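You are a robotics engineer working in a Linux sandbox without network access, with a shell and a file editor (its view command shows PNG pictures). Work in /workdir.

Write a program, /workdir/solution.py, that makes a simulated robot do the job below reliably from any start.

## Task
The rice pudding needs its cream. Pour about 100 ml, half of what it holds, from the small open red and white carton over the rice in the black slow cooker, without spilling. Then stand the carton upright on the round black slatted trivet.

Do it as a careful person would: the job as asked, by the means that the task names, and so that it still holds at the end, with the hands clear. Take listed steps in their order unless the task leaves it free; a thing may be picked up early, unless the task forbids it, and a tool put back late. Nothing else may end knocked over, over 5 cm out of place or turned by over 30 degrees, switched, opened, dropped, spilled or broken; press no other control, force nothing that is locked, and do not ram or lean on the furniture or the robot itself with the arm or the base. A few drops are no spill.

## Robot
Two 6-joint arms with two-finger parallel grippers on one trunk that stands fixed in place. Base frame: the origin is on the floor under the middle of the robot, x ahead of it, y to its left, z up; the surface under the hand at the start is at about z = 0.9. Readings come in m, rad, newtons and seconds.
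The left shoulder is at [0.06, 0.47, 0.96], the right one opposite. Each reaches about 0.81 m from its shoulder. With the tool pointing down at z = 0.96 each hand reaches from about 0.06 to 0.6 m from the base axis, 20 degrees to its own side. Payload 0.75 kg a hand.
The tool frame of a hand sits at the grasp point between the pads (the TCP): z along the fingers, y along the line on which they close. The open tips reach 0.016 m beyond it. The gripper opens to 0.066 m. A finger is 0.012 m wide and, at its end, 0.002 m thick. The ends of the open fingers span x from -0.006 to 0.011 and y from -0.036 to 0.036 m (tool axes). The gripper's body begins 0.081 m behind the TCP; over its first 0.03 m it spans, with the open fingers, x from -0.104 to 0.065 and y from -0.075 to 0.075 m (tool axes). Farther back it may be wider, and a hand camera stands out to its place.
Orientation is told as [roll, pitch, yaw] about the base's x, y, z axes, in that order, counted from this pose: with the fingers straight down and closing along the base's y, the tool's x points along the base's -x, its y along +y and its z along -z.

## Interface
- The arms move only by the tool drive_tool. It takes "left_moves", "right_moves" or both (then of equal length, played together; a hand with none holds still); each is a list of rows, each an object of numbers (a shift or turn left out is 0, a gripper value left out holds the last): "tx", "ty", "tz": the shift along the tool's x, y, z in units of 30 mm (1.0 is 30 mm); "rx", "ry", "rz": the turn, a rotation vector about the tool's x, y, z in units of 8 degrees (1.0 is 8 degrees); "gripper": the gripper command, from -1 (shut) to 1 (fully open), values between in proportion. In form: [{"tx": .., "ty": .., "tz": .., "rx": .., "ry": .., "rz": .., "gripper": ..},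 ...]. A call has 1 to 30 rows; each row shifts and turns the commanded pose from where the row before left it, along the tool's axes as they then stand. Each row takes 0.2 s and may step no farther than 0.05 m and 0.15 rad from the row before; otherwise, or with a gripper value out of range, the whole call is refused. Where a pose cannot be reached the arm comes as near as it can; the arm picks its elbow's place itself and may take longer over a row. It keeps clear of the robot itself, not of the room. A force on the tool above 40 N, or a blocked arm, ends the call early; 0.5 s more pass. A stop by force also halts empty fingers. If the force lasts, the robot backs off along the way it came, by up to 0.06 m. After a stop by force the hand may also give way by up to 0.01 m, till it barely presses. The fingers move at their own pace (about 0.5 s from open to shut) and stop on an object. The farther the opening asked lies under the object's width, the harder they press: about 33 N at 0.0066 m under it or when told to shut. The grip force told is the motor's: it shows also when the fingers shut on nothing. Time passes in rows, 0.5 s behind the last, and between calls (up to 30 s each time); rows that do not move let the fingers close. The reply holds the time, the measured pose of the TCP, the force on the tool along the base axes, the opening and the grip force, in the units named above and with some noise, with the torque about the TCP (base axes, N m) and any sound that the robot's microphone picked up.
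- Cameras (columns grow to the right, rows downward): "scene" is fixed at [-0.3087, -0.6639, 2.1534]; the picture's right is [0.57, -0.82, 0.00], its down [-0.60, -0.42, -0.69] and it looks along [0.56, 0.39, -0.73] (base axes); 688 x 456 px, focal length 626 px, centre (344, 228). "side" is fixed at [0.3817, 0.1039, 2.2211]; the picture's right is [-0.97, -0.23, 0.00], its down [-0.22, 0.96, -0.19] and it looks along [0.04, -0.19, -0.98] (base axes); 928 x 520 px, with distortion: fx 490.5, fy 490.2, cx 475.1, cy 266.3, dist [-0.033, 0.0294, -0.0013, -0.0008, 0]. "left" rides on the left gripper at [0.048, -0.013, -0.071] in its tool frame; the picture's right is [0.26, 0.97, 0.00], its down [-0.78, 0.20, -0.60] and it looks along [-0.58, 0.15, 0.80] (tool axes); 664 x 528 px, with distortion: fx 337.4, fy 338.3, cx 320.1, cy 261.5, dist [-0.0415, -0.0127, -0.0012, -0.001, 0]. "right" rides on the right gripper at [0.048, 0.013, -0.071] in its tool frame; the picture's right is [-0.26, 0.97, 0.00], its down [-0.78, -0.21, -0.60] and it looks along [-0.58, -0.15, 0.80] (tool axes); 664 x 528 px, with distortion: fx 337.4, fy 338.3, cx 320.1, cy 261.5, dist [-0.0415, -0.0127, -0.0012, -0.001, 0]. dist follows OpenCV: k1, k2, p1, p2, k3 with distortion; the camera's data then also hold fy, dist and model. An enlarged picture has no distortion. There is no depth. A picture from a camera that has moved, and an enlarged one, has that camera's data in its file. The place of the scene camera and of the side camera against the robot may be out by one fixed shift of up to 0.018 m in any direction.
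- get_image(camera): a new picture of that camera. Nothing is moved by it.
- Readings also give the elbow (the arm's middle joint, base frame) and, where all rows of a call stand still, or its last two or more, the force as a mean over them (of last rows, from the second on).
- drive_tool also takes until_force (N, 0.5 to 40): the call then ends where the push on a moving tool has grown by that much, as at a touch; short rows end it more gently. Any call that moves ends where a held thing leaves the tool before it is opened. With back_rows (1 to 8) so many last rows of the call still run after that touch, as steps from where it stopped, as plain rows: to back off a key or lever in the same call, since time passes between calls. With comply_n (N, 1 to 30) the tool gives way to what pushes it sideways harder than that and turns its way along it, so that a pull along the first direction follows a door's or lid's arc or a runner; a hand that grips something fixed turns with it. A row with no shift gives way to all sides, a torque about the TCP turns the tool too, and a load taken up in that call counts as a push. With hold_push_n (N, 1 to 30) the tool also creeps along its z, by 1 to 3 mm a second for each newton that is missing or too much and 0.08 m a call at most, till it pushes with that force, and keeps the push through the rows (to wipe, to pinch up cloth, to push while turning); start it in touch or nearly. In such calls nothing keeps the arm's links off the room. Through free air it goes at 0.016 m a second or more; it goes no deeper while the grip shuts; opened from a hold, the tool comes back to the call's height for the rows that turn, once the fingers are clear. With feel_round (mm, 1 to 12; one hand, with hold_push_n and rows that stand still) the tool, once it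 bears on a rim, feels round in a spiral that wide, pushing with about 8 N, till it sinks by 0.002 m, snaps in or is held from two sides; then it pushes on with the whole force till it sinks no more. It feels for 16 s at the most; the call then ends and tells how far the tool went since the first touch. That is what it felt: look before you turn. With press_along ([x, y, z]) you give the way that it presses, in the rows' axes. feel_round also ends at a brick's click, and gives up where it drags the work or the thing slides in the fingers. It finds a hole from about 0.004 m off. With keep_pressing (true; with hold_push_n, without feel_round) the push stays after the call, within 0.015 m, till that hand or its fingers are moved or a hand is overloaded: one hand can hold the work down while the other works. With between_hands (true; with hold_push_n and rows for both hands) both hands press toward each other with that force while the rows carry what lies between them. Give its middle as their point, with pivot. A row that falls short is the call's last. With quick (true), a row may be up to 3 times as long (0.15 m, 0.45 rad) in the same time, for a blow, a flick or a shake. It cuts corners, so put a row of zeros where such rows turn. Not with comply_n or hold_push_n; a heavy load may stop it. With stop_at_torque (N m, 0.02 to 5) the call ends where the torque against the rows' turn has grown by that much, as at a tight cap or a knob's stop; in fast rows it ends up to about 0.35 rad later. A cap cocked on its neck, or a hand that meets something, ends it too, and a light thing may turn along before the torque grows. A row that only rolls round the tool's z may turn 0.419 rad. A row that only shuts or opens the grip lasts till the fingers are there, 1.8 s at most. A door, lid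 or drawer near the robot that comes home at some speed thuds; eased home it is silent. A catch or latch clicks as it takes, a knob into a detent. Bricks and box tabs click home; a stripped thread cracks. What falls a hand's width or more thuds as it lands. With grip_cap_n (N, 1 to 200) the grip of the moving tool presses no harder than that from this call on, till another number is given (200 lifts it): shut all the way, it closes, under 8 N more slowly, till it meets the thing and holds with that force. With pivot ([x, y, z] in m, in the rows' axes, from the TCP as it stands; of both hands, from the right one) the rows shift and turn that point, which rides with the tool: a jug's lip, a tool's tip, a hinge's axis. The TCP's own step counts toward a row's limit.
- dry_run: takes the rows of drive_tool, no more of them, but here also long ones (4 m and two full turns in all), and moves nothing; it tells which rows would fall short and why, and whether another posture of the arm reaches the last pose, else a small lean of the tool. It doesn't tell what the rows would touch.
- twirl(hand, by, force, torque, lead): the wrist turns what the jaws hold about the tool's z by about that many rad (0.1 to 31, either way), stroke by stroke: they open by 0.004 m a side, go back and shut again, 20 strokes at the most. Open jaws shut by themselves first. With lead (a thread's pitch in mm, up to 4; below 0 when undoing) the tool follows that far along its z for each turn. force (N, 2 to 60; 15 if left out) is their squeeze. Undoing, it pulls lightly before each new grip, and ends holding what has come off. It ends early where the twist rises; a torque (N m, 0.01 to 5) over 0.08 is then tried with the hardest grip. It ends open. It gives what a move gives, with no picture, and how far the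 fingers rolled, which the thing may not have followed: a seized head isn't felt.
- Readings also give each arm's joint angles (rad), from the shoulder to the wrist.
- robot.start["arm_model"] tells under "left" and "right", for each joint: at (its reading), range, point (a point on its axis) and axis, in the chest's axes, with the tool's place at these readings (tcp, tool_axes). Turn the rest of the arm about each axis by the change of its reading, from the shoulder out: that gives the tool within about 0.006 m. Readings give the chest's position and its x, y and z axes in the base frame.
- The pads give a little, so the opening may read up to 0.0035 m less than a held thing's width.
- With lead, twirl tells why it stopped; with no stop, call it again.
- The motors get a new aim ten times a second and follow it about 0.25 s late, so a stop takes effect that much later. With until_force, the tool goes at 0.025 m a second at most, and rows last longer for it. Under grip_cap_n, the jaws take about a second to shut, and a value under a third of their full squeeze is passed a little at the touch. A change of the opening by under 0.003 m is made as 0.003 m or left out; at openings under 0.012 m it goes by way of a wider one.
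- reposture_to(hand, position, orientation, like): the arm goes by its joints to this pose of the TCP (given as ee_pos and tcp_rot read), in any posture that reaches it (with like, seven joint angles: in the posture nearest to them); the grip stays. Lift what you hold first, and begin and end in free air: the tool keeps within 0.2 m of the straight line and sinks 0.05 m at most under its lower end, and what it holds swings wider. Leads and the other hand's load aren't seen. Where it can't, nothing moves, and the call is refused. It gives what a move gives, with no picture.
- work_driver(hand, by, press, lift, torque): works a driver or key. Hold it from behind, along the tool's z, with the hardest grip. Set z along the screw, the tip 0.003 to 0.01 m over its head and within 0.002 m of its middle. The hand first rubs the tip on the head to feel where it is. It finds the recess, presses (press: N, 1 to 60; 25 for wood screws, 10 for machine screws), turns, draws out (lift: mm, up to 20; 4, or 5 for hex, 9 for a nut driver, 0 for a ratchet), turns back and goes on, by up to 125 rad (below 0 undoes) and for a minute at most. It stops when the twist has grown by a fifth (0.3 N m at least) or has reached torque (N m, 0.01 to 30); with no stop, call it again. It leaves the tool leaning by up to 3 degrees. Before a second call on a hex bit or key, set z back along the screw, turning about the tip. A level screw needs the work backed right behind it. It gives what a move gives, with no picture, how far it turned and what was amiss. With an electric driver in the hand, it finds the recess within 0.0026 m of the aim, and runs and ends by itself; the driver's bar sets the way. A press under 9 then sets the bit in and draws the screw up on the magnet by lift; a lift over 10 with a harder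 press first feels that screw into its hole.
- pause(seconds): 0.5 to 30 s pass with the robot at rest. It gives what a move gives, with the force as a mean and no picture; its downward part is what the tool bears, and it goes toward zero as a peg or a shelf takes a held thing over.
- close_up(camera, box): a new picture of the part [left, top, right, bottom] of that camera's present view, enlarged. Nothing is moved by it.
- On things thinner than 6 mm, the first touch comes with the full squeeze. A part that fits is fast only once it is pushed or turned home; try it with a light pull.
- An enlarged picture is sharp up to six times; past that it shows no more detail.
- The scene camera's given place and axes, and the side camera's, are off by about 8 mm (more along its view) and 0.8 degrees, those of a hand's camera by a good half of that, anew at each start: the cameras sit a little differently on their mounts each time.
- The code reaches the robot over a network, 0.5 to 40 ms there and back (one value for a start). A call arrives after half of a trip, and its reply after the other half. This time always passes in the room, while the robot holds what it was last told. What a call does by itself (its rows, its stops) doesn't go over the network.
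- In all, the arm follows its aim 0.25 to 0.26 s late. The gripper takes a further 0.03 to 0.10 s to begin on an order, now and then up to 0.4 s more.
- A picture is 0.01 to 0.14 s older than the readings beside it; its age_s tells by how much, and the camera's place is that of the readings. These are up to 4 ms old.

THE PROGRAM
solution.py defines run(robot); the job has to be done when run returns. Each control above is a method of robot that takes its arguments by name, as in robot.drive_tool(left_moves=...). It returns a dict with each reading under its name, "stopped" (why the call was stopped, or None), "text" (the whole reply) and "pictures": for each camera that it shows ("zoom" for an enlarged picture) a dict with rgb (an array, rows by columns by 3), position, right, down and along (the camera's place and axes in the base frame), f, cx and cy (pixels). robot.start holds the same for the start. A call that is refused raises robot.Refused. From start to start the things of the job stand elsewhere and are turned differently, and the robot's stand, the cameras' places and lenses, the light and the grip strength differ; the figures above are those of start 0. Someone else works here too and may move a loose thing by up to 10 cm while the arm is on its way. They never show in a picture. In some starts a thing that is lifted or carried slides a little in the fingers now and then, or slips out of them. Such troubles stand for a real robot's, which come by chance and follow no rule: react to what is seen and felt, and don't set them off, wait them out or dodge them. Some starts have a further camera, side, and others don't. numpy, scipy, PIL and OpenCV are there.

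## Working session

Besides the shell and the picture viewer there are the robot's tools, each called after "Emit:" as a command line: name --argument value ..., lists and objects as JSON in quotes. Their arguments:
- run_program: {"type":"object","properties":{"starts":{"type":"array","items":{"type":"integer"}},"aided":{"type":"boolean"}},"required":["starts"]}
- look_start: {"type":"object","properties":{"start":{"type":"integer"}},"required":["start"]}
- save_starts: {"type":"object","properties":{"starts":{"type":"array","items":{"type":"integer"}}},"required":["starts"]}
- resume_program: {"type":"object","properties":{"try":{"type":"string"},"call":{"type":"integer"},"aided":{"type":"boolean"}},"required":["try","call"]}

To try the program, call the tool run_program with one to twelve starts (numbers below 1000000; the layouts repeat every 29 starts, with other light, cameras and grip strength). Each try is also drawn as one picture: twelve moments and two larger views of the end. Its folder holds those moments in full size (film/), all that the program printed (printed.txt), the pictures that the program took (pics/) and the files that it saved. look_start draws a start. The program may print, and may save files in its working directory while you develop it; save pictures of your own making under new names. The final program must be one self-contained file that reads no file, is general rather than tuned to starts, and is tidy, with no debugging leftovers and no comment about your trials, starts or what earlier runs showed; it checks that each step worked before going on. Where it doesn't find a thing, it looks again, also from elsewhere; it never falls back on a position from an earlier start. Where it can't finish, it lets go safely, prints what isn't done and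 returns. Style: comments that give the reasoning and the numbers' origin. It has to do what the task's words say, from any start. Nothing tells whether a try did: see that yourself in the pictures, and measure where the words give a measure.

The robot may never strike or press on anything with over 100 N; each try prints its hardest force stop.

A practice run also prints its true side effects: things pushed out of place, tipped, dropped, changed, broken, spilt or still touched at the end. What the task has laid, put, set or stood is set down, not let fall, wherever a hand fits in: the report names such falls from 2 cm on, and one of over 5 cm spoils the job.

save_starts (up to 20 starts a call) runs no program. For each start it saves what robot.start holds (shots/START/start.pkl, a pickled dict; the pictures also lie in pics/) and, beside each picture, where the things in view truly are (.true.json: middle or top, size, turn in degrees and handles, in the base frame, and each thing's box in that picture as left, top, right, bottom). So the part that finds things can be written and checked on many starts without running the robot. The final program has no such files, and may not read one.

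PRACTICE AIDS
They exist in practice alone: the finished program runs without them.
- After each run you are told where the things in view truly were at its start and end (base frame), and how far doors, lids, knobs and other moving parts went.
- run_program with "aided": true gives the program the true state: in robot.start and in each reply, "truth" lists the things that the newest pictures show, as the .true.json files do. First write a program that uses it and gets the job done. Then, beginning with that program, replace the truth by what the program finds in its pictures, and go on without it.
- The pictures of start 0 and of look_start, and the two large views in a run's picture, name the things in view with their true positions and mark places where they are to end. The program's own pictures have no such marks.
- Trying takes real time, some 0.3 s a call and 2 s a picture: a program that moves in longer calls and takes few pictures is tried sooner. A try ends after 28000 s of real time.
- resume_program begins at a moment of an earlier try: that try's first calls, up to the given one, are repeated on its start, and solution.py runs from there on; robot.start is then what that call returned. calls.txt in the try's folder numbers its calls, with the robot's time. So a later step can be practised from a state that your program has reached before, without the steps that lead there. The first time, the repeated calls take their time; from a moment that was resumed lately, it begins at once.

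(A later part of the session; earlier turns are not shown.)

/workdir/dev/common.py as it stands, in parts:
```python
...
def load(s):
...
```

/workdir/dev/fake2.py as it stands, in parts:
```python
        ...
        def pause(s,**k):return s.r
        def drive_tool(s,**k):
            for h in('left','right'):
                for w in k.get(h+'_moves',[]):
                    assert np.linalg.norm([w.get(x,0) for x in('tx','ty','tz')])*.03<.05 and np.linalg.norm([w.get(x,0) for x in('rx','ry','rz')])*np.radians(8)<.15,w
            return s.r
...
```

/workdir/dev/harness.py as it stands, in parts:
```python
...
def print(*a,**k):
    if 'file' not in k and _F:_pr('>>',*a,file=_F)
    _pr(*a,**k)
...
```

Emit:
run_program --starts '[2001,2002,2003,2004,2005,2006,2007,2008,2009,2010,2011,2012]' --aided false

```text
start 2001: the program ran to its end; ended at 201 s after 132 calls; force stops 0; side effects: none; picture: runs/022_start2001/film.png
truly, at the start (base frame, m): heavy cream carton middle [0.39, -0.05, 0.966], turned -90.0 degrees; stoneware crock middle [0.75, -0.35, 1.008], turned -90.0 degrees; trivet middle [0.356, 0.221, 0.909], turned 5.0 degrees; lid middle [0.33, -0.25, 0.905], turned -90.0 degrees; stoneware jug middle [0.62, -0.556, 0.993], turned 94.0 degrees; measuring cup middle [0.62, 0.54, 0.926], turned -15.0 degrees; slow cooker dial middle [0.603, -0.35, 0.943], turned to 0.0 degrees (shut 0.0, open 180.0); cinnamon sugar jar middle [0.594, -0.23, 0.981], turned -90.0 degrees; spoon middle [0.61, 0.42, 0.909], turned 10.0 degrees; top drawer middle [0.495, 0.475, 0.778], slid to 0.0 (shut 0.0, open 0.465)
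truly, at the end (base frame, m): heavy cream carton middle [0.356, 0.217, 0.984], turned -91.0 degrees; stoneware crock middle [0.75, -0.35, 1.008], turned -90.0 degrees; trivet middle [0.356, 0.221, 0.909], turned 5.0 degrees; mesh strainer middle [0.57, 0.059, 1.018], turned -38.0 degrees; cinnamon sugar jar middle [0.594, -0.23, 0.981], turned -90.0 degrees; salt shaker middle [0.566, -0.094, 0.935], turned -90.0 degrees; lid middle [0.33, -0.25, 0.905], turned -90.0 degrees; mixing bowl middle [0.611, 0.026, 0.974], turned -90.0 degrees; wooden spoon middle [0.703, -0.29, 1.042], turned -5.0 degrees; slow cooker dial middle [0.603, -0.35, 0.943], turned to 0.0 degrees (shut 0.0, open 180.0); cork stopper middle [0.747, -0.061, 0.974], turned -60.0 degrees
truly, parts that move: slow cooker dial turns from 0 (shut) to 180 (open) degrees: 0 at the start, 0 to 0 on the way, 0 at the end; top drawer slides from 0 (shut) to 465 (open) mm: 0 at the start, 0 to 0 on the way, 0 at the end; clear jar wire bail turns from 0 (shut) to 104 (open) degrees: 104 at the start, 104 to 104 on the way, 104 at the end
Done.

start 2002: the program ran to its end; ended at 244 s after 159 calls; force stops 0; side effects: none; picture: runs/022_start2002/film.png
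truly, at the start (base frame, m): heavy cream carton middle [0.39, 0.0, 0.966], turned -90.0 degrees; stoneware crock middle [0.75, -0.3, 1.008], turned -90.0 degrees; trivet middle [0.357, 0.274, 0.909], turned -115.0 degrees; stoneware jug middle [0.62, -0.506, 0.993], turned 94.0 degrees; lid middle [0.33, -0.2, 0.905], turned -90.0 degrees; measuring cup middle [0.62, 0.59, 0.926], turned -15.0 degrees; slow cooker dial middle [0.603, -0.3, 0.943], turned to 0.0 degrees (shut 0.0, open 180.0); spoon middle [0.61, 0.47, 0.909], turned 10.0 degrees; top drawer middle [0.495, 0.525, 0.778], slid to 0.0 (shut 0.0, open 0.465)
truly, at the end (base frame, m): heavy cream carton middle [0.358, 0.267, 0.984], turned -91.0 degrees; stoneware crock middle [0.75, -0.3, 1.008], turned -90.0 degrees; trivet middle [0.357, 0.274, 0.909], turned -115.0 degrees; cinnamon sugar jar middle [0.594, -0.18, 0.981], turned -90.0 degrees; lid middle [0.33, -0.2, 0.905], turned -90.0 degrees; salt shaker middle [0.566, -0.044, 0.935], turned -90.0 degrees; wooden spoon middle [0.703, -0.24, 1.042], turned -5.0 degrees; mesh strainer middle [0.57, 0.109, 1.018], turned -38.0 degrees; slow cooker dial middle [0.603, -0.3, 0.943], turned to 0.0 degrees (shut 0.0, open 180.0); mixing bowl middle [0.611, 0.076, 0.974], turned -90.0 degrees; cork stopper middle [0.747, -0.011, 0.974], turned -60.0 degrees
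truly, parts that move: slow cooker dial turns from 0 (shut) to 180 (open) degrees: 0 at the start, 0 to 0 on the way, 0 at the end; top drawer slides from 0 (shut) to 465 (open) mm: 0 at the start, 0 to 0 on the way, 0 at the end; clear jar wire bail turns from 0 (shut) to 104 (open) degrees: 104 at the start, 104 to 104 on the way, 104 at the end
While pouring the cream: the carton has slid in the right hand.
Done.

start 2003: the program ran to its end; ended at 202 s after 130 calls; force stops 0; side effects: none; picture: runs/022_start2003/film.png
truly, at the start (base frame, m): heavy cream carton middle [0.39, -0.15, 0.966], turned -90.0 degrees; stoneware crock middle [0.75, -0.45, 1.008], turned -90.0 degrees; trivet middle [0.353, 0.181, 0.909], turned 74.0 degrees; lid middle [0.33, -0.35, 0.905], turned -90.0 degrees; slow cooker dial middle [0.603, -0.45, 0.943], turned to 0.0 degrees (shut 0.0, open 180.0); measuring cup middle [0.62, 0.44, 0.926], turned -15.0 degrees; cinnamon sugar jar middle [0.594, -0.33, 0.981], turned -90.0 degrees; stoneware jug middle [0.62, -0.656, 0.993], turned 94.0 degrees; sponge middle [0.6, 0.61, 0.916]; wooden spoon middle [0.702, -0.39, 1.042], turned -5.0 degrees; top drawer middle [0.495, 0.375, 0.778], slid to 0.0 (shut 0.0, open 0.465); spoon middle [0.61, 0.32, 0.909], turned 10.0 degrees; salt shaker middle [0.566, -0.194, 0.935], turned -90.0 degrees
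truly, at the end (base frame, m): heavy cream carton middle [0.366, 0.176, 0.984], turned -90.0 degrees; stoneware crock middle [0.75, -0.45, 1.008], turned -90.0 degrees; trivet middle [0.353, 0.181, 0.909], turned 74.0 degrees; mesh strainer middle [0.57, -0.041, 1.018], turned -38.0 degrees; mixing bowl middle [0.611, -0.074, 0.974], turned -90.0 degrees; salt shaker middle [0.566, -0.194, 0.935], turned -90.0 degrees; cinnamon sugar jar middle [0.594, -0.33, 0.981], turned -90.0 degrees; lid middle [0.33, -0.35, 0.905], turned -90.0 degrees; cork stopper middle [0.747, -0.161, 0.974], turned -60.0 degrees; wooden spoon middle [0.703, -0.39, 1.042], turned -5.0 degrees
truly, parts that move: slow cooker dial turns from 0 (shut) to 180 (open) degrees: 0 at the start, 0 to 0 on the way, 0 at the end; top drawer slides from 0 (shut) to 465 (open) mm: 0 at the start, 0 to 0 on the way, 0 at the end; clear jar wire bail turns from 0 (shut) to 104 (open) degrees: 104 at the start, 104 to 104 on the way, 104 at the end; second drawer slides from 0 (shut) to 465 (open) mm: 0 at the start, 0 to 0 on the way, 0 at the end
Done.

start 2004: the program ran to its end; ended at 200 s after 132 calls; force stops 0; side effects: none; picture: runs/022_start2004/film.png
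truly, at the start (base frame, m): heavy cream carton middle [0.39, -0.05, 0.966], turned -90.0 degrees; stoneware crock middle [0.75, -0.35, 1.008], turned -90.0 degrees; trivet middle [0.363, 0.175, 0.909], turned 0.0 degrees; lid middle [0.33, -0.25, 0.905], turned -90.0 degrees; stoneware jug middle [0.62, -0.556, 0.993], turned 94.0 degrees; measuring cup middle [0.62, 0.54, 0.926], turned -15.0 degrees; slow cooker dial middle [0.603, -0.35, 0.943], turned to 0.0 degrees (shut 0.0, open 180.0); spoon middle [0.61, 0.42, 0.909], turned 10.0 degrees; top drawer middle [0.495, 0.475, 0.778], slid to 0.0 (shut 0.0, open 0.465); cinnamon sugar jar middle [0.594, -0.23, 0.981], turned -90.0 degrees
truly, at the end (base frame, m): heavy cream carton middle [0.358, 0.174, 0.984], turned -89.0 degrees; stoneware crock middle [0.75, -0.35, 1.008], turned -90.0 degrees; trivet middle [0.363, 0.175, 0.909], turned 0.0 degrees; mesh strainer middle [0.57, 0.059, 1.018], turned -38.0 degrees; cinnamon sugar jar middle [0.594, -0.23, 0.981], turned -90.0 degrees; lid middle [0.33, -0.25, 0.905], turned -90.0 degrees; salt shaker middle [0.566, -0.094, 0.935], turned -90.0 degrees; mixing bowl middle [0.611, 0.026, 0.974], turned -90.0 degrees; wooden spoon middle [0.703, -0.29, 1.042], turned -5.0 degrees; slow cooker dial middle [0.603, -0.35, 0.943], turned to 0.0 degrees (shut 0.0, open 180.0); cork stopper middle [0.747, -0.061, 0.974], turned -60.0 degrees
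truly, parts that move: slow cooker dial turns from 0 (shut) to 180 (open) degrees: 0 at the start, 0 to 0 on the way, 0 at the end; top drawer slides from 0 (shut) to 465 (open) mm: 0 at the start, 0 to 0 on the way, 0 at the end; clear jar wire bail turns from 0 (shut) to 104 (open) degrees: 104 at the start, 104 to 104 on the way, 104 at the end
Done.

start 2005: the program ran to its end; ended at 203 s after 134 calls; force stops 0; side effects: none; picture: runs/022_start2005/film.png
truly, at the start (base frame, m): heavy cream carton middle [0.39, -0.05, 0.966], turned -90.0 degrees; stoneware crock middle [0.75, -0.35, 1.008], turned -90.0 degrees; trivet middle [0.382, 0.287, 0.909], turned -18.0 degrees; lid middle [0.33, -0.25, 0.905], turned -90.0 degrees; stoneware jug middle [0.62, -0.556, 0.993], turned 94.0 degrees; measuring cup middle [0.62, 0.54, 0.926], turned -15.0 degrees; slow cooker dial middle [0.603, -0.35, 0.943], turned to 0.0 degrees (shut 0.0, open 180.0); spoon middle [0.61, 0.42, 0.909], turned 10.0 degrees; cinnamon sugar jar middle [0.594, -0.23, 0.981], turned -90.0 degrees; top drawer middle [0.495, 0.475, 0.778], slid to 0.0 (shut 0.0, open 0.465)
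truly, at the end (base frame, m): heavy cream carton middle [0.393, 0.281, 0.984], turned -91.0 degrees; stoneware crock middle [0.75, -0.35, 1.008], turned -90.0 degrees; trivet middle [0.382, 0.287, 0.909], turned -18.0 degrees; mesh strainer middle [0.57, 0.059, 1.018], turned -38.0 degrees; salt shaker middle [0.566, -0.094, 0.935], turned -90.0 degrees; cinnamon sugar jar middle [0.594, -0.23, 0.981], turned -90.0 degrees; lid middle [0.33, -0.25, 0.905], turned -90.0 degrees; mixing bowl middle [0.611, 0.026, 0.974], turned -90.0 degrees; wooden spoon middle [0.703, -0.29, 1.042], turned -5.0 degrees; slow cooker dial middle [0.603, -0.35, 0.943], turned to 0.0 degrees (shut 0.0, open 180.0); cork stopper middle [0.747, -0.061, 0.974], turned -60.0 degrees
truly, parts that move: slow cooker dial turns from 0 (shut) to 180 (open) degrees: 0 at the start, 0 to 0 on the way, 0 at the end; top drawer slides from 0 (shut) to 465 (open) mm: 0 at the start, 0 to 0 on the way, 0 at the end; clear jar wire bail turns from 0 (shut) to 104 (open) degrees: 104 at the start, 104 to 104 on the way, 104 at the end; gingerbread paper tag turns from 0 (shut) to 110 (open) degrees: -0 at the start, -0 to -0 on the way, -0 at the end; second drawer slides from 0 (shut) to 465 (open) mm: 0 at the start, 0 to 0 on the way, 0 at the end
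Done.

start 2006: the program ran to its end; ended at 200 s after 132 calls; force stops 0; side effects: none; picture: runs/022_start2006/film.png
truly, at the start (base frame, m): heavy cream carton middle [0.39, -0.05, 0.966], turned -90.0 degrees; stoneware crock middle [0.75, -0.35, 1.008], turned -90.0 degrees; trivet middle [0.352, 0.137, 0.909], turned -164.0 degrees; lid middle [0.33, -0.25, 0.905], turned -90.0 degrees; stoneware jug middle [0.62, -0.556, 0.993], turned 94.0 degrees; measuring cup middle [0.62, 0.54, 0.926], turned -15.0 degrees; slow cooker dial middle [0.603, -0.35, 0.943], turned to 0.0 degrees (shut 0.0, open 180.0); spoon middle [0.61, 0.42, 0.909], turned 10.0 degrees; cinnamon sugar jar middle [0.594, -0.23, 0.981], turned -90.0 degrees; top drawer middle [0.495, 0.475, 0.778], slid to 0.0 (shut 0.0, open 0.465)
truly, at the end (base frame, m): heavy cream carton middle [0.36, 0.129, 0.984], turned -90.0 degrees; stoneware crock middle [0.75, -0.35, 1.008], turned -90.0 degrees; trivet middle [0.352, 0.137, 0.909], turned -164.0 degrees; cinnamon sugar jar middle [0.594, -0.23, 0.981], turned -90.0 degrees; lid middle [0.33, -0.25, 0.905], turned -90.0 degrees; salt shaker middle [0.566, -0.094, 0.935], turned -90.0 degrees; mesh strainer middle [0.57, 0.059, 1.018], turned -38.0 degrees; wooden spoon middle [0.703, -0.29, 1.042], turned -5.0 degrees; mixing bowl middle [0.611, 0.026, 0.974], turned -90.0 degrees; slow cooker dial middle [0.603, -0.35, 0.943], turned to 0.0 degrees (shut 0.0, open 180.0); cork stopper middle [0.747, -0.061, 0.974], turned -60.0 degrees
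truly, parts that move: slow cooker dial turns from 0 (shut) to 180 (open) degrees: 0 at the start, 0 to 0 on the way, 0 at the end; top drawer slides from 0 (shut) to 465 (open) mm: 0 at the start, 0 to 0 on the way, 0 at the end; clear jar wire bail turns from 0 (shut) to 104 (open) degrees: 104 at the start, 104 to 104 on the way, 104 at the end
Done.

start 2007: the program ran to its end; ended at 199 s after 132 calls; force stops 0; side effects: none; picture: runs/022_start2007/film.png
truly, at the start (base frame, m): heavy cream carton middle [0.39, -0.1, 0.966], turned -90.0 degrees; stoneware crock middle [0.75, -0.4, 1.008], turned -90.0 degrees; trivet middle [0.334, 0.098, 0.909], turned 170.0 degrees; lid middle [0.33, -0.3, 0.905], turned -90.0 degrees; measuring cup middle [0.62, 0.49, 0.926], turned -15.0 degrees; slow cooker dial middle [0.603, -0.4, 0.943], turned to 0.0 degrees (shut 0.0, open 180.0); stoneware jug middle [0.62, -0.606, 0.993], turned 94.0 degrees; cinnamon sugar jar middle [0.594, -0.28, 0.981], turned -90.0 degrees; top drawer middle [0.495, 0.425, 0.778], slid to 0.0 (shut 0.0, open 0.465); sponge middle [0.6, 0.66, 0.916]; spoon middle [0.61, 0.37, 0.909], turned 10.0 degrees; wooden spoon middle [0.702, -0.34, 1.042], turned -5.0 degrees
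truly, at the end (base frame, m): heavy cream carton middle [0.347, 0.094, 0.984], turned -89.0 degrees; stoneware crock middle [0.75, -0.4, 1.008], turned -90.0 degrees; trivet middle [0.334, 0.098, 0.909], turned 170.0 degrees; cinnamon sugar jar middle [0.594, -0.28, 0.981], turned -90.0 degrees; lid middle [0.33, -0.3, 0.905], turned -90.0 degrees; mesh strainer middle [0.57, 0.009, 1.018], turned -38.0 degrees; salt shaker middle [0.566, -0.144, 0.935], turned -90.0 degrees; wooden spoon middle [0.703, -0.34, 1.042], turned -5.0 degrees; mixing bowl middle [0.611, -0.024, 0.974], turned -90.0 degrees; slow cooker dial middle [0.603, -0.4, 0.943], turned to 0.0 degrees (shut 0.0, open 180.0); cork stopper middle [0.747, -0.111, 0.974], turned -60.0 degrees
truly, parts that move: slow cooker dial turns from 0 (shut) to 180 (open) degrees: 0 at the start, 0 to 0 on the way, 0 at the end; top drawer slides from 0 (shut) to 465 (open) mm: 0 at the start, 0 to 0 on the way, 0 at the end; clear jar wire bail turns from 0 (shut) to 104 (open) degrees: 104 at the start, 104 to 104 on the way, 104 at the end
Done.

start 2008: the program ran to its end; ended at 202 s after 130 calls; force stops 0; side effects: none; picture: runs/022_start2008/film.png
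truly, at the start (base frame, m): heavy cream carton middle [0.39, -0.1, 0.966], turned -90.0 degrees; stoneware crock middle [0.75, -0.4, 1.008], turned -90.0 degrees; trivet middle [0.331, 0.192, 0.909], turned 84.0 degrees; lid middle [0.33, -0.3, 0.905], turned -90.0 degrees; measuring cup middle [0.62, 0.49, 0.926], turned -15.0 degrees; slow cooker dial middle [0.603, -0.4, 0.943], turned to 0.0 degrees (shut 0.0, open 180.0); stoneware jug middle [0.62, -0.606, 0.993], turned 94.0 degrees; cinnamon sugar jar middle [0.594, -0.28, 0.981], turned -90.0 degrees; sponge middle [0.6, 0.66, 0.916]; top drawer middle [0.495, 0.425, 0.778], slid to 0.0 (shut 0.0, open 0.465); spoon middle [0.61, 0.37, 0.909], turned 10.0 degrees; wooden spoon middle [0.702, -0.34, 1.042], turned -5.0 degrees
truly, at the end (base frame, m): heavy cream carton middle [0.341, 0.189, 0.984], turned -91.0 degrees; stoneware crock middle [0.75, -0.4, 1.008], turned -90.0 degrees; trivet middle [0.331, 0.192, 0.909], turned 84.0 degrees; mesh strainer middle [0.57, 0.009, 1.018], turned -38.0 degrees; salt shaker middle [0.566, -0.144, 0.935], turned -90.0 degrees; mixing bowl middle [0.611, -0.024, 0.974], turned -90.0 degrees; cinnamon sugar jar middle [0.594, -0.28, 0.981], turned -90.0 degrees; lid middle [0.33, -0.3, 0.905], turned -90.0 degrees; wooden spoon middle [0.703, -0.34, 1.042], turned -5.0 degrees; cork stopper middle [0.747, -0.111, 0.974], turned -60.0 degrees; slow cooker dial middle [0.603, -0.4, 0.943], turned to 0.0 degrees (shut 0.0, open 180.0)
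truly, parts that move: slow cooker dial turns from 0 (shut) to 180 (open) degrees: 0 at the start, 0 to 0 on the way, 0 at the end; top drawer slides from 0 (shut) to 465 (open) mm: 0 at the start, 0 to 0 on the way, 0 at the end; clear jar wire bail turns from 0 (shut) to 104 (open) degrees: 104 at the start, 104 to 104 on the way, 104 at the end
Done.

start 2009: the program ran to its end; ended at 203 s after 134 calls; force stops 0; side effects: none; picture: runs/022_start2009/film.png
truly, at the start (base frame, m): heavy cream carton middle [0.39, -0.05, 0.966], turned -90.0 degrees; stoneware crock middle [0.75, -0.35, 1.008], turned -90.0 degrees; trivet middle [0.353, 0.205, 0.909], turned -81.0 degrees; lid middle [0.33, -0.25, 0.905], turned -90.0 degrees; stoneware jug middle [0.62, -0.556, 0.993], turned 94.0 degrees; measuring cup middle [0.62, 0.54, 0.926], turned -15.0 degrees; slow cooker dial middle [0.603, -0.35, 0.943], turned to 0.0 degrees (shut 0.0, open 180.0); cinnamon sugar jar middle [0.594, -0.23, 0.981], turned -90.0 degrees; spoon middle [0.61, 0.42, 0.909], turned 10.0 degrees; top drawer middle [0.495, 0.475, 0.778], slid to 0.0 (shut 0.0, open 0.465)
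truly, at the end (base frame, m): heavy cream carton middle [0.345, 0.199, 0.984], turned -89.0 degrees; stoneware crock middle [0.75, -0.35, 1.008], turned -90.0 degrees; trivet middle [0.353, 0.205, 0.909], turned -81.0 degrees; mesh strainer middle [0.57, 0.059, 1.018], turned -38.0 degrees; cinnamon sugar jar middle [0.594, -0.23, 0.981], turned -90.0 degrees; salt shaker middle [0.566, -0.094, 0.935], turned -90.0 degrees; lid middle [0.33, -0.25, 0.905], turned -90.0 degrees; mixing bowl middle [0.611, 0.026, 0.974], turned -90.0 degrees; wooden spoon middle [0.703, -0.29, 1.042], turned -5.0 degrees; slow cooker dial middle [0.603, -0.35, 0.943], turned to 0.0 degrees (shut 0.0, open 180.0); cork stopper middle [0.747, -0.061, 0.974], turned -60.0 degrees
truly, parts that move: slow cooker dial turns from 0 (shut) to 180 (open) degrees: 0 at the start, 0 to 0 on the way, 0 at the end; top drawer slides from 0 (shut) to 465 (open) mm: 0 at the start, 0 to 0 on the way, 0 at the end; clear jar wire bail turns from 0 (shut) to 104 (open) degrees: 104 at the start, 104 to 104 on the way, 104 at the end
Done.

start 2010: the program ran to its end; ended at 205 s after 134 calls; force stops 0; side effects: none; picture: runs/022_start2010/film.png
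truly, at the start (base frame, m): heavy cream carton middle [0.39, 0.0, 0.966], turned -90.0 degrees; stoneware crock middle [0.75, -0.3, 1.008], turned -90.0 degrees; trivet middle [0.341, 0.255, 0.909], turned -104.0 degrees; stoneware jug middle [0.62, -0.506, 0.993], turned 94.0 degrees; lid middle [0.33, -0.2, 0.905], turned -90.0 degrees; measuring cup middle [0.62, 0.59, 0.926], turned -15.0 degrees; slow cooker dial middle [0.603, -0.3, 0.943], turned to 0.0 degrees (shut 0.0, open 180.0); spoon middle [0.61, 0.47, 0.909], turned 10.0 degrees; top drawer middle [0.495, 0.525, 0.778], slid to 0.0 (shut 0.0, open 0.465)
truly, at the end (base frame, m): heavy cream carton middle [0.352, 0.253, 0.984], turned -90.0 degrees; stoneware crock middle [0.75, -0.3, 1.008], turned -90.0 degrees; trivet middle [0.341, 0.255, 0.909], turned -104.0 degrees; cinnamon sugar jar middle [0.594, -0.18, 0.981], turned -90.0 degrees; lid middle [0.33, -0.2, 0.905], turned -90.0 degrees; salt shaker middle [0.566, -0.044, 0.935], turned -90.0 degrees; mesh strainer middle [0.57, 0.109, 1.018], turned -38.0 degrees; wooden spoon middle [0.703, -0.24, 1.042], turned -5.0 degrees; mixing bowl middle [0.611, 0.076, 0.974], turned -90.0 degrees; slow cooker dial middle [0.603, -0.3, 0.943], turned to 0.0 degrees (shut 0.0, open 180.0)
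truly, parts that move: slow cooker dial turns from 0 (shut) to 180 (open) degrees: 0 at the start, 0 to 0 on the way, 0 at the end; top drawer slides from 0 (shut) to 465 (open) mm: 0 at the start, 0 to 0 on the way, 0 at the end; clear jar wire bail turns from 0 (shut) to 104 (open) degrees: 104 at the start, 104 to 104 on the way, 104 at the end
Done.

start 2011: the program ran to its end; ended at 206 s after 135 calls; force stops 0; side effects: none; picture: runs/022_start2011/film.png
truly, at the start (base frame, m): heavy cream carton middle [0.39, -0.05, 0.966], turned -90.0 degrees; stoneware crock middle [0.75, -0.35, 1.008], turned -90.0 degrees; trivet middle [0.339, 0.158, 0.909], turned 95.0 degrees; lid middle [0.33, -0.25, 0.905], turned -90.0 degrees; stoneware jug middle [0.62, -0.556, 0.993], turned 94.0 degrees; measuring cup middle [0.62, 0.54, 0.926], turned -15.0 degrees; slow cooker dial middle [0.603, -0.35, 0.943], turned to 0.0 degrees (shut 0.0, open 180.0); cinnamon sugar jar middle [0.594, -0.23, 0.981], turned -90.0 degrees; spoon middle [0.61, 0.42, 0.909], turned 10.0 degrees; top drawer middle [0.495, 0.475, 0.778], slid to 0.0 (shut 0.0, open 0.465)
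truly, at the end (base frame, m): heavy cream carton middle [0.349, 0.156, 0.984], turned -89.0 degrees; stoneware crock middle [0.75, -0.35, 1.008], turned -90.0 degrees; trivet middle [0.339, 0.158, 0.909], turned 95.0 degrees; cinnamon sugar jar middle [0.594, -0.23, 0.981], turned -90.0 degrees; lid middle [0.33, -0.25, 0.905], turned -90.0 degrees; salt shaker middle [0.566, -0.094, 0.935], turned -90.0 degrees; mesh strainer middle [0.57, 0.059, 1.018], turned -38.0 degrees; wooden spoon middle [0.703, -0.29, 1.042], turned -5.0 degrees; slow cooker dial middle [0.603, -0.35, 0.943], turned to 0.0 degrees (shut 0.0, open 180.0); mixing bowl middle [0.611, 0.026, 0.974], turned -90.0 degrees; cork stopper middle [0.747, -0.061, 0.974], turned -60.0 degrees
truly, parts that move: slow cooker dial turns from 0 (shut) to 180 (open) degrees: 0 at the start, 0 to 0 on the way, 0 at the end; top drawer slides from 0 (shut) to 465 (open) mm: 0 at the start, 0 to 0 on the way, 0 at the end; clear jar wire bail turns from 0 (shut) to 104 (open) degrees: 104 at the start, 104 to 104 on the way, 104 at the end
Done.

start 2012: the program ran to its end; ended at 204 s after 132 calls; force stops 0; side effects: none; picture: runs/022_start2012/film.png
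truly, at the start (base frame, m): heavy cream carton middle [0.39, 0.0, 0.966], turned -90.0 degrees; stoneware crock middle [0.75, -0.3, 1.008], turned -90.0 degrees; trivet middle [0.358, 0.282, 0.909], turned 169.0 degrees; stoneware jug middle [0.62, -0.506, 0.993], turned 94.0 degrees; lid middle [0.33, -0.2, 0.905], turned -90.0 degrees; measuring cup middle [0.62, 0.59, 0.926], turned -15.0 degrees; slow cooker dial middle [0.603, -0.3, 0.943], turned to 0.0 degrees (shut 0.0, open 180.0); spoon middle [0.61, 0.47, 0.909], turned 10.0 degrees; top drawer middle [0.495, 0.525, 0.778], slid to 0.0 (shut 0.0, open 0.465)
truly, at the end (base frame, m): heavy cream carton middle [0.36, 0.281, 0.984], turned -90.0 degrees; stoneware crock middle [0.75, -0.3, 1.008], turned -90.0 degrees; trivet middle [0.358, 0.282, 0.909], turned 169.0 degrees; cinnamon sugar jar middle [0.594, -0.18, 0.981], turned -90.0 degrees; lid middle [0.33, -0.2, 0.905], turned -90.0 degrees; salt shaker middle [0.566, -0.044, 0.935], turned -90.0 degrees; mesh strainer middle [0.57, 0.109, 1.018], turned -38.0 degrees; wooden spoon middle [0.703, -0.24, 1.042], turned -5.0 degrees; mixing bowl middle [0.611, 0.076, 0.974], turned -90.0 degrees; slow cooker dial middle [0.603, -0.3, 0.943], turned to 0.0 degrees (shut 0.0, open 180.0); cork stopper middle [0.747, -0.011, 0.974], turned -60.0 degrees
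truly, parts that move: slow cooker dial turns from 0 (shut) to 180 (open) degrees: 0 at the start, 0 to 0 on the way, 0 at the end; top drawer slides from 0 (shut) to 465 (open) mm: 0 at the start, 0 to 0 on the way, 0 at the end; clear jar wire bail turns from 0 (shut) to 104 (open) degrees: 104 at the start, 104 to 104 on the way, 104 at the end; gingerbread paper tag turns from 0 (shut) to 110 (open) degrees: -0 at the start, -0 to -0 on the way, -0 at the end
Done.
```

View /workdir/runs/022_start2002/film.png

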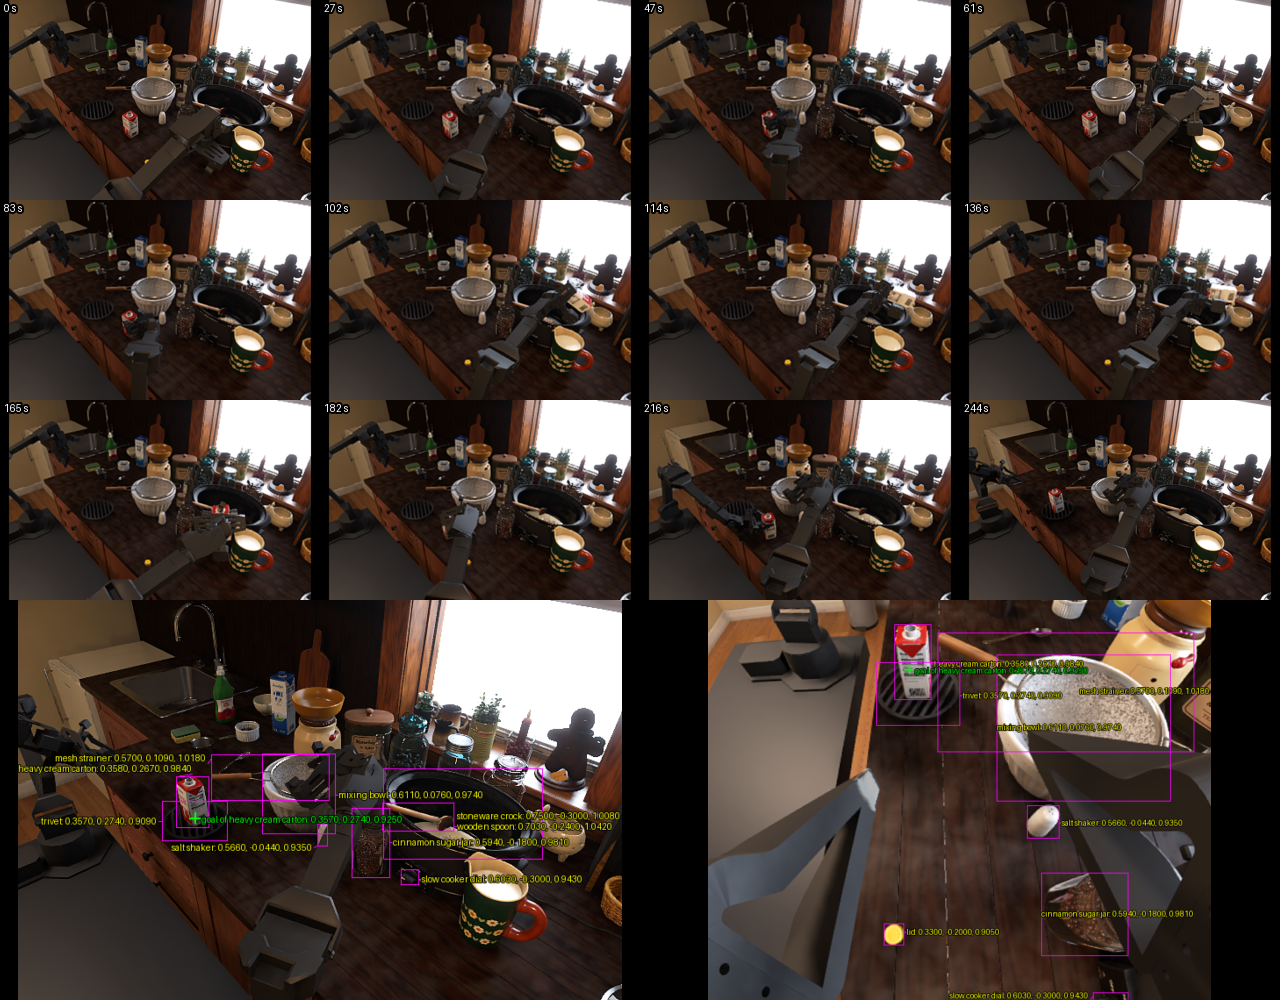

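```bash
cd /workdir/runs/022_start2002; ls; ls pics | head -20; ls pics | wc -l; ls film; sed -n 1,200p calls.txt | cut -c1-170 | sed -n 40,110p
```

```text
calls.txt
film
film.png
pics
printed.txt
solution.py
000_left.json
000_left.png
000_right.json
000_right.png
000_scene.json
000_scene.png
000_side.json
000_side.png
004_right.json
004_right.png
006_right.json
006_right.png
007_scene.json
007_scene.png
009_right.json
009_right.png
012_right.json
012_right.png
014_right.json
014_right.png
160
00_0s.png
01_27s.png
02_47s.png
03_61s.png
04_83s.png
05_102s.png
06_114s.png
07_136s.png
08_165s.png
09_182s.png
10_216s.png
11_244s.png
40 83.2 s drive_tool
41 85.1 s drive_tool
42 85.2 s get_image
43 87.6 s drive_tool
44 87.6 s get_image
45 89.0 s drive_tool
46 89.0 s get_image
47 94.7 s drive_tool
48 94.7 s get_image
49 99.1 s drive_tool
50 99.1 s get_image
51 102.0 s drive_tool
52 106.7 s drive_tool
53 106.7 s get_image
54 108.1 s drive_tool
55 108.1 s get_image
56 109.5 s drive_tool
57 109.5 s get_image
58 110.9 s drive_tool
59 110.9 s get_image
60 112.3 s drive_tool
61 112.4 s get_image
62 113.9 s drive_tool
63 113.9 s get_image
64 115.3 s drive_tool
65 115.3 s get_image
66 116.7 s drive_tool
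67 116.7 s get_image
68 118.2 s drive_tool
69 118.2 s get_image
70 119.6 s drive_tool
71 119.6 s get_image
72 121.0 s drive_tool
73 121.0 s get_image
74 122.5 s drive_tool
75 122.5 s get_image
76 123.9 s drive_tool
77 123.9 s get_image
78 125.4 s drive_tool
79 125.4 s get_image
80 127.0 s drive_tool
81 127.0 s get_image
82 128.4 s drive_tool
83 128.4 s get_image
84 129.8 s drive_tool
85 129.8 s get_image
86 131.5 s drive_tool
87 131.5 s get_image
88 132.9 s drive_tool
89 132.9 s get_image
90 134.4 s drive_tool
91 134.4 s get_image
92 135.8 s drive_tool
93 135.8 s get_image
94 137.2 s drive_tool
95 137.2 s get_image
96 138.7 s drive_tool
97 138.7 s get_image
98 140.0 s drive_tool
99 140.0 s get_image
100 143.6 s pause
101 143.6 s get_image
102 144.9 s drive_tool
103 148.4 s pause
104 148.4 s get_image
105 149.8 s drive_tool
106 153.3 s pause
107 153.3 s get_image
108 154.6 s drive_tool
109 159.3 s drive_tool
110 164.7 s drive_tool
```

```bash
cd /workdir/dev && cat > chk22.py <<'EOF'
import sys, glob, json, re, numpy as np, cv2
run = sys.argv[1]
mid, end = [], []
for d in sorted(glob.glob(f'/workdir/runs/{run}_start*')):
    calls = [l.split() for l in open(d + '/calls.txt') if l[0].isdigit()]
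    pauses = [int(c[0]) for c in calls if c[3] == 'pause']
    shots = {int(re.findall(r'(\d+)_right', f)[0]): f for f in glob.glob(d + '/pics/*_right.png')}
    keys = sorted(shots)
    def roll(k):
        j = json.load(open(shots[k][:-3] + 'json'))
        return np.degrees(np.arcsin(abs(j['right'][2])))
    last = max(k for k in keys if k <= pauses[-1] + 1)
    pour = [k for k in keys if k <= last and k > last - 62]
    k = max(k for k in keys if k <= pauses[0] - 9)
    im = cv2.imread(shots[k]); im = cv2.resize(im, (332, 264), interpolation=cv2.INTER_AREA)
    cv2.putText(im, d[-4:], (4, 16), 0, .5, (0, 255, 255), 1); mid.append(im)
    im = cv2.imread(shots[keys[-1]]); im = cv2.resize(im, (332, 264), interpolation=cv2.INTER_AREA)
    cv2.putText(im, d[-4:], (4, 16), 0, .5, (0, 255, 255), 1); end.append(im)
    print(d[-4:], 'pauses at', pauses, 'n calls', len(calls))
for name, ims in (('mid', mid), ('end', end)):
    cv2.imwrite(f'/workdir/dev/m_{run}_{name}.png', np.vstack([np.hstack(ims[i:i + 4]) for i in range(0, 12, 4)]))
EOF
python3 chk22.py 022; cat /workdir/runs/022_start2002/pics/053_right.json; cat dump.py
```

```text
2001 pauses at [73, 76, 79] n calls 132
2002 pauses at [100, 103, 106] n calls 159
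2003 pauses at [71, 74, 77] n calls 130
2004 pauses at [73, 76, 79] n calls 132
2005 pauses at [72, 75, 78] n calls 134
2006 pauses at [73, 76, 79] n calls 132
2007 pauses at [73, 76, 79] n calls 132
2008 pauses at [71, 74, 77] n calls 130
2009 pauses at [75, 78, 81] n calls 134
2010 pauses at [75, 78, 81] n calls 134
2011 pauses at [73, 76, 79] n calls 135
2012 pauses at [73, 76, 79] n calls 132


def _dump(self):
    arm = self.right
    arm.move(frame(np.r_[arm.pose()[:2, 3], 1.15], arm.pose()[:3, :3]), hand([0.42, -0.22, 1.17], 55, 15, 60))
    for t in (80, 100, 130, 155):
        roll_to(arm, t, rate=6)
    arm.reading = arm.robot.pause(seconds=20)
    roll_to(arm, 60)
Job.stand_on_trivet = _dumpcat: /workdir/runs/022_start2002/pics/053_right.json: No such file or directory
```

View /workdir/dev/m_022_mid.png

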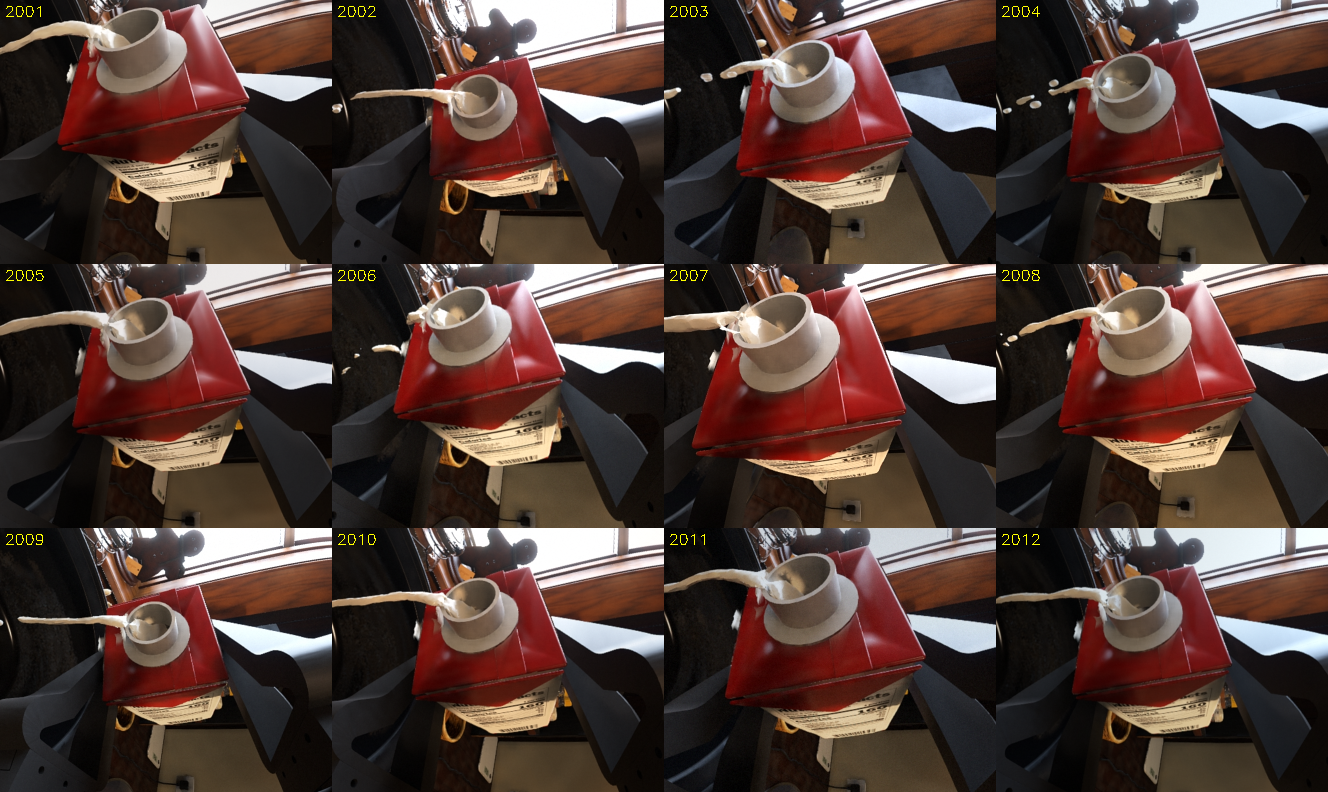

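View /workdir/dev/m_022_end.png

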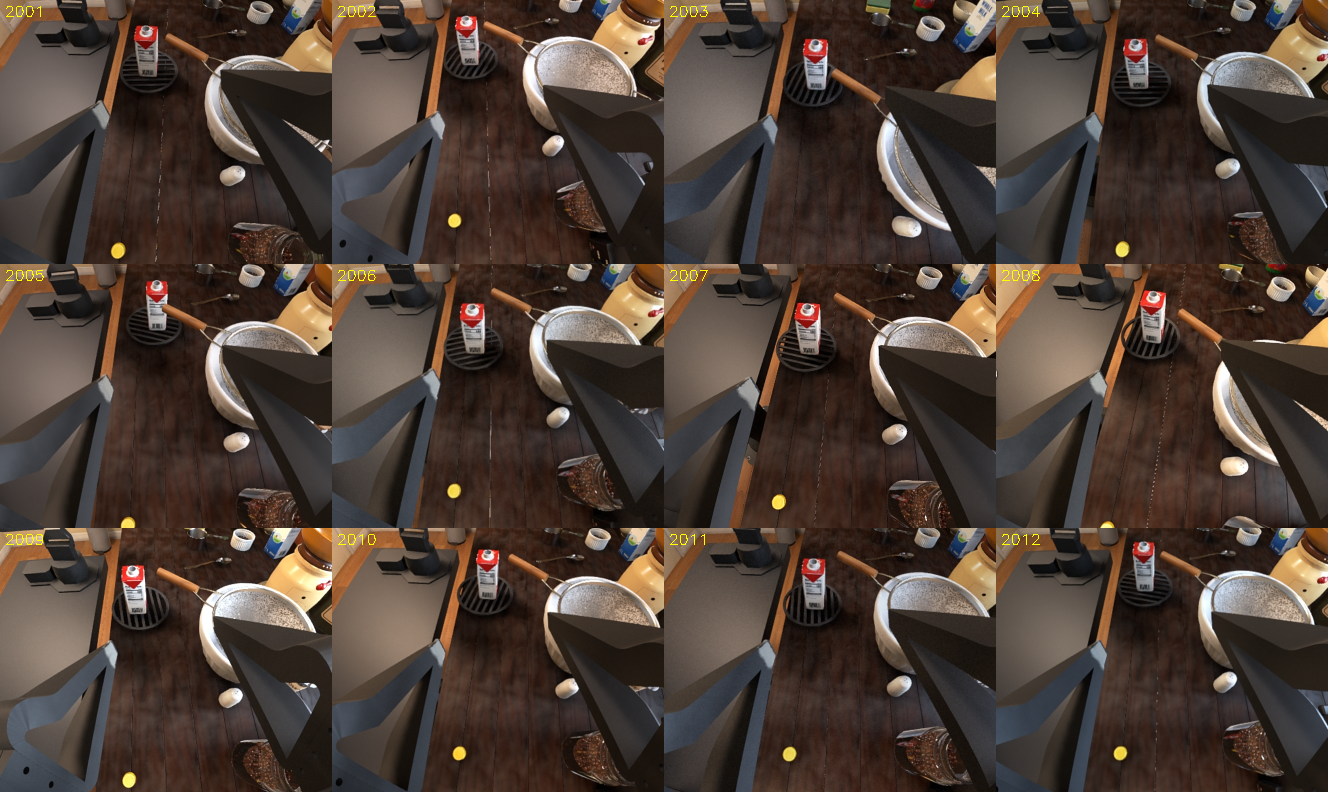

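```bash
cd /workdir/dev && cp ../solution.py final_v4.py && md5sum final_v4.py ../runs/022_start2002/solution.py && cat > rest.py <<'EOF'
import numpy as np
from scipy.spatial.transform import Rotation as R

def run(robot):
    r = robot.start
    pos = np.array(r["right_ee_pos"]); rot = R.from_euler("xyz", r["right_tcp_rot"]).as_matrix() * [-1, 1, -1]
    level = np.array([[0.0, 0, 1], [0, -1, 0], [1, 0, 0]])
    want = R.from_euler("ZYX", [55, 15, -60], degrees=True).as_matrix() @ level
    n, rows, now = 25, [], rot
    w = R.from_matrix(rot.T @ want).as_rotvec() / n
    d = (np.array([0.42, -0.22, 1.19]) - pos) / n
    for _ in range(n):
        t = now.T @ d / 0.03; a = w / np.radians(8)
        rows.append(dict(tx=t[0], ty=t[1], tz=t[2], rx=a[0], ry=a[1], rz=a[2]))
        now = now @ R.from_rotvec(w).as_matrix()
    robot.drive_tool(right_moves=[{k: float(v) for k, v in row.items()} for row in rows])
    for _ in range(3):
        r = robot.drive_tool(right_moves=[{"rz": -1.4 / 8}] * 30)
    r = robot.pause(seconds=20)
    print("width", r["right_grip_width"], "q", r["right_joint angles"])
EOF
cp rest.py ../solution.py; for s in 2002 2009 2003; do grep -n -A5 pause ../runs/022_start$s/calls.txt | tail -7; done
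```

```text
e64264cf0e3ecd4a2c58e25787670eb2  final_v4.py
e64264cf0e3ecd4a2c58e25787670eb2  ../runs/022_start2002/solution.py
105-105 149.8 s drive_tool
106:106 153.3 s pause
107-107 153.3 s get_image
108-108 154.6 s drive_tool
109-109 159.3 s drive_tool
110-110 164.7 s drive_tool
111-111 164.7 s get_image
80-80 108.3 s drive_tool
81:81 111.8 s pause
82-82 111.8 s get_image
83-83 113.2 s drive_tool
84-84 118.2 s drive_tool
85-85 123.6 s drive_tool
86-86 123.6 s get_image
76-76 107.5 s drive_tool
77:77 111.1 s pause
78-78 111.1 s get_image
79-79 112.4 s drive_tool
80-80 117.0 s drive_tool
81-81 122.3 s drive_tool
82-82 122.3 s get_image
```

Emit:
resume_program --try "022_start2002" --call 110

```text
start 2002: the program ran to its end; ended at 210 s after 5 calls; force stops 0; side effects: cream carton tipped; spilled 91 ml or g; cream carton is still touched; something was spilt; picture: runs/023_start2002/film.png
truly, at the start (base frame, m): heavy cream carton middle [0.39, 0.0, 0.966], turned -90.0 degrees; stoneware crock middle [0.75, -0.3, 1.008], turned -90.0 degrees; trivet middle [0.357, 0.274, 0.909], turned -115.0 degrees; stoneware jug middle [0.62, -0.506, 0.993], turned 94.0 degrees; lid middle [0.33, -0.2, 0.905], turned -90.0 degrees; measuring cup middle [0.62, 0.59, 0.926], turned -15.0 degrees; slow cooker dial middle [0.603, -0.3, 0.943], turned to 0.0 degrees (shut 0.0, open 180.0); spoon middle [0.61, 0.47, 0.909], turned 10.0 degrees; top drawer middle [0.495, 0.525, 0.778], slid to 0.0 (shut 0.0, open 0.465)
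truly, at the end (base frame, m): heavy cream carton middle [0.431, -0.203, 1.231], turned -128.0 degrees; stoneware crock middle [0.75, -0.3, 1.008], turned -90.0 degrees; trivet middle [0.357, 0.274, 0.909], turned -115.0 degrees; cinnamon sugar jar middle [0.594, -0.18, 0.981], turned -90.0 degrees; lid middle [0.33, -0.2, 0.905], turned -90.0 degrees; wooden spoon middle [0.703, -0.24, 1.042], turned -5.0 degrees; slow cooker dial middle [0.603, -0.3, 0.943], turned to 0.0 degrees (shut 0.0, open 180.0); salt shaker middle [0.566, -0.044, 0.935], turned -90.0 degrees; measuring cup middle [0.62, 0.59, 0.926], turned -15.0 degrees; mesh strainer middle [0.57, 0.109, 1.018], turned -38.0 degrees; stoneware jug middle [0.62, -0.506, 0.993], turned 94.0 degrees; slow cooker middle [0.749, -0.3, 0.983], turned -90.0 degrees; spoon middle [0.61, 0.47, 0.909], turned 10.0 degrees; mixing bowl middle [0.611, 0.076, 0.974], turned -90.0 degrees; top drawer middle [0.495, 0.525, 0.778], slid to 0.0 (shut 0.0, open 0.465)
truly, parts that move: slow cooker dial turns from 0 (shut) to 180 (open) degrees: 0 at the start, 0 to 0 on the way, 0 at the end; top drawer slides from 0 (shut) to 465 (open) mm: 0 at the start, 0 to 0 on the way, 0 at the end; clear jar wire bail turns from 0 (shut) to 104 (open) degrees: 104 at the start, 104 to 104 on the way, 104 at the end
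width 0.0534 q [0.365, -0.328, 0.0, 1.958, 1.211, 0.613, -1.417]
```

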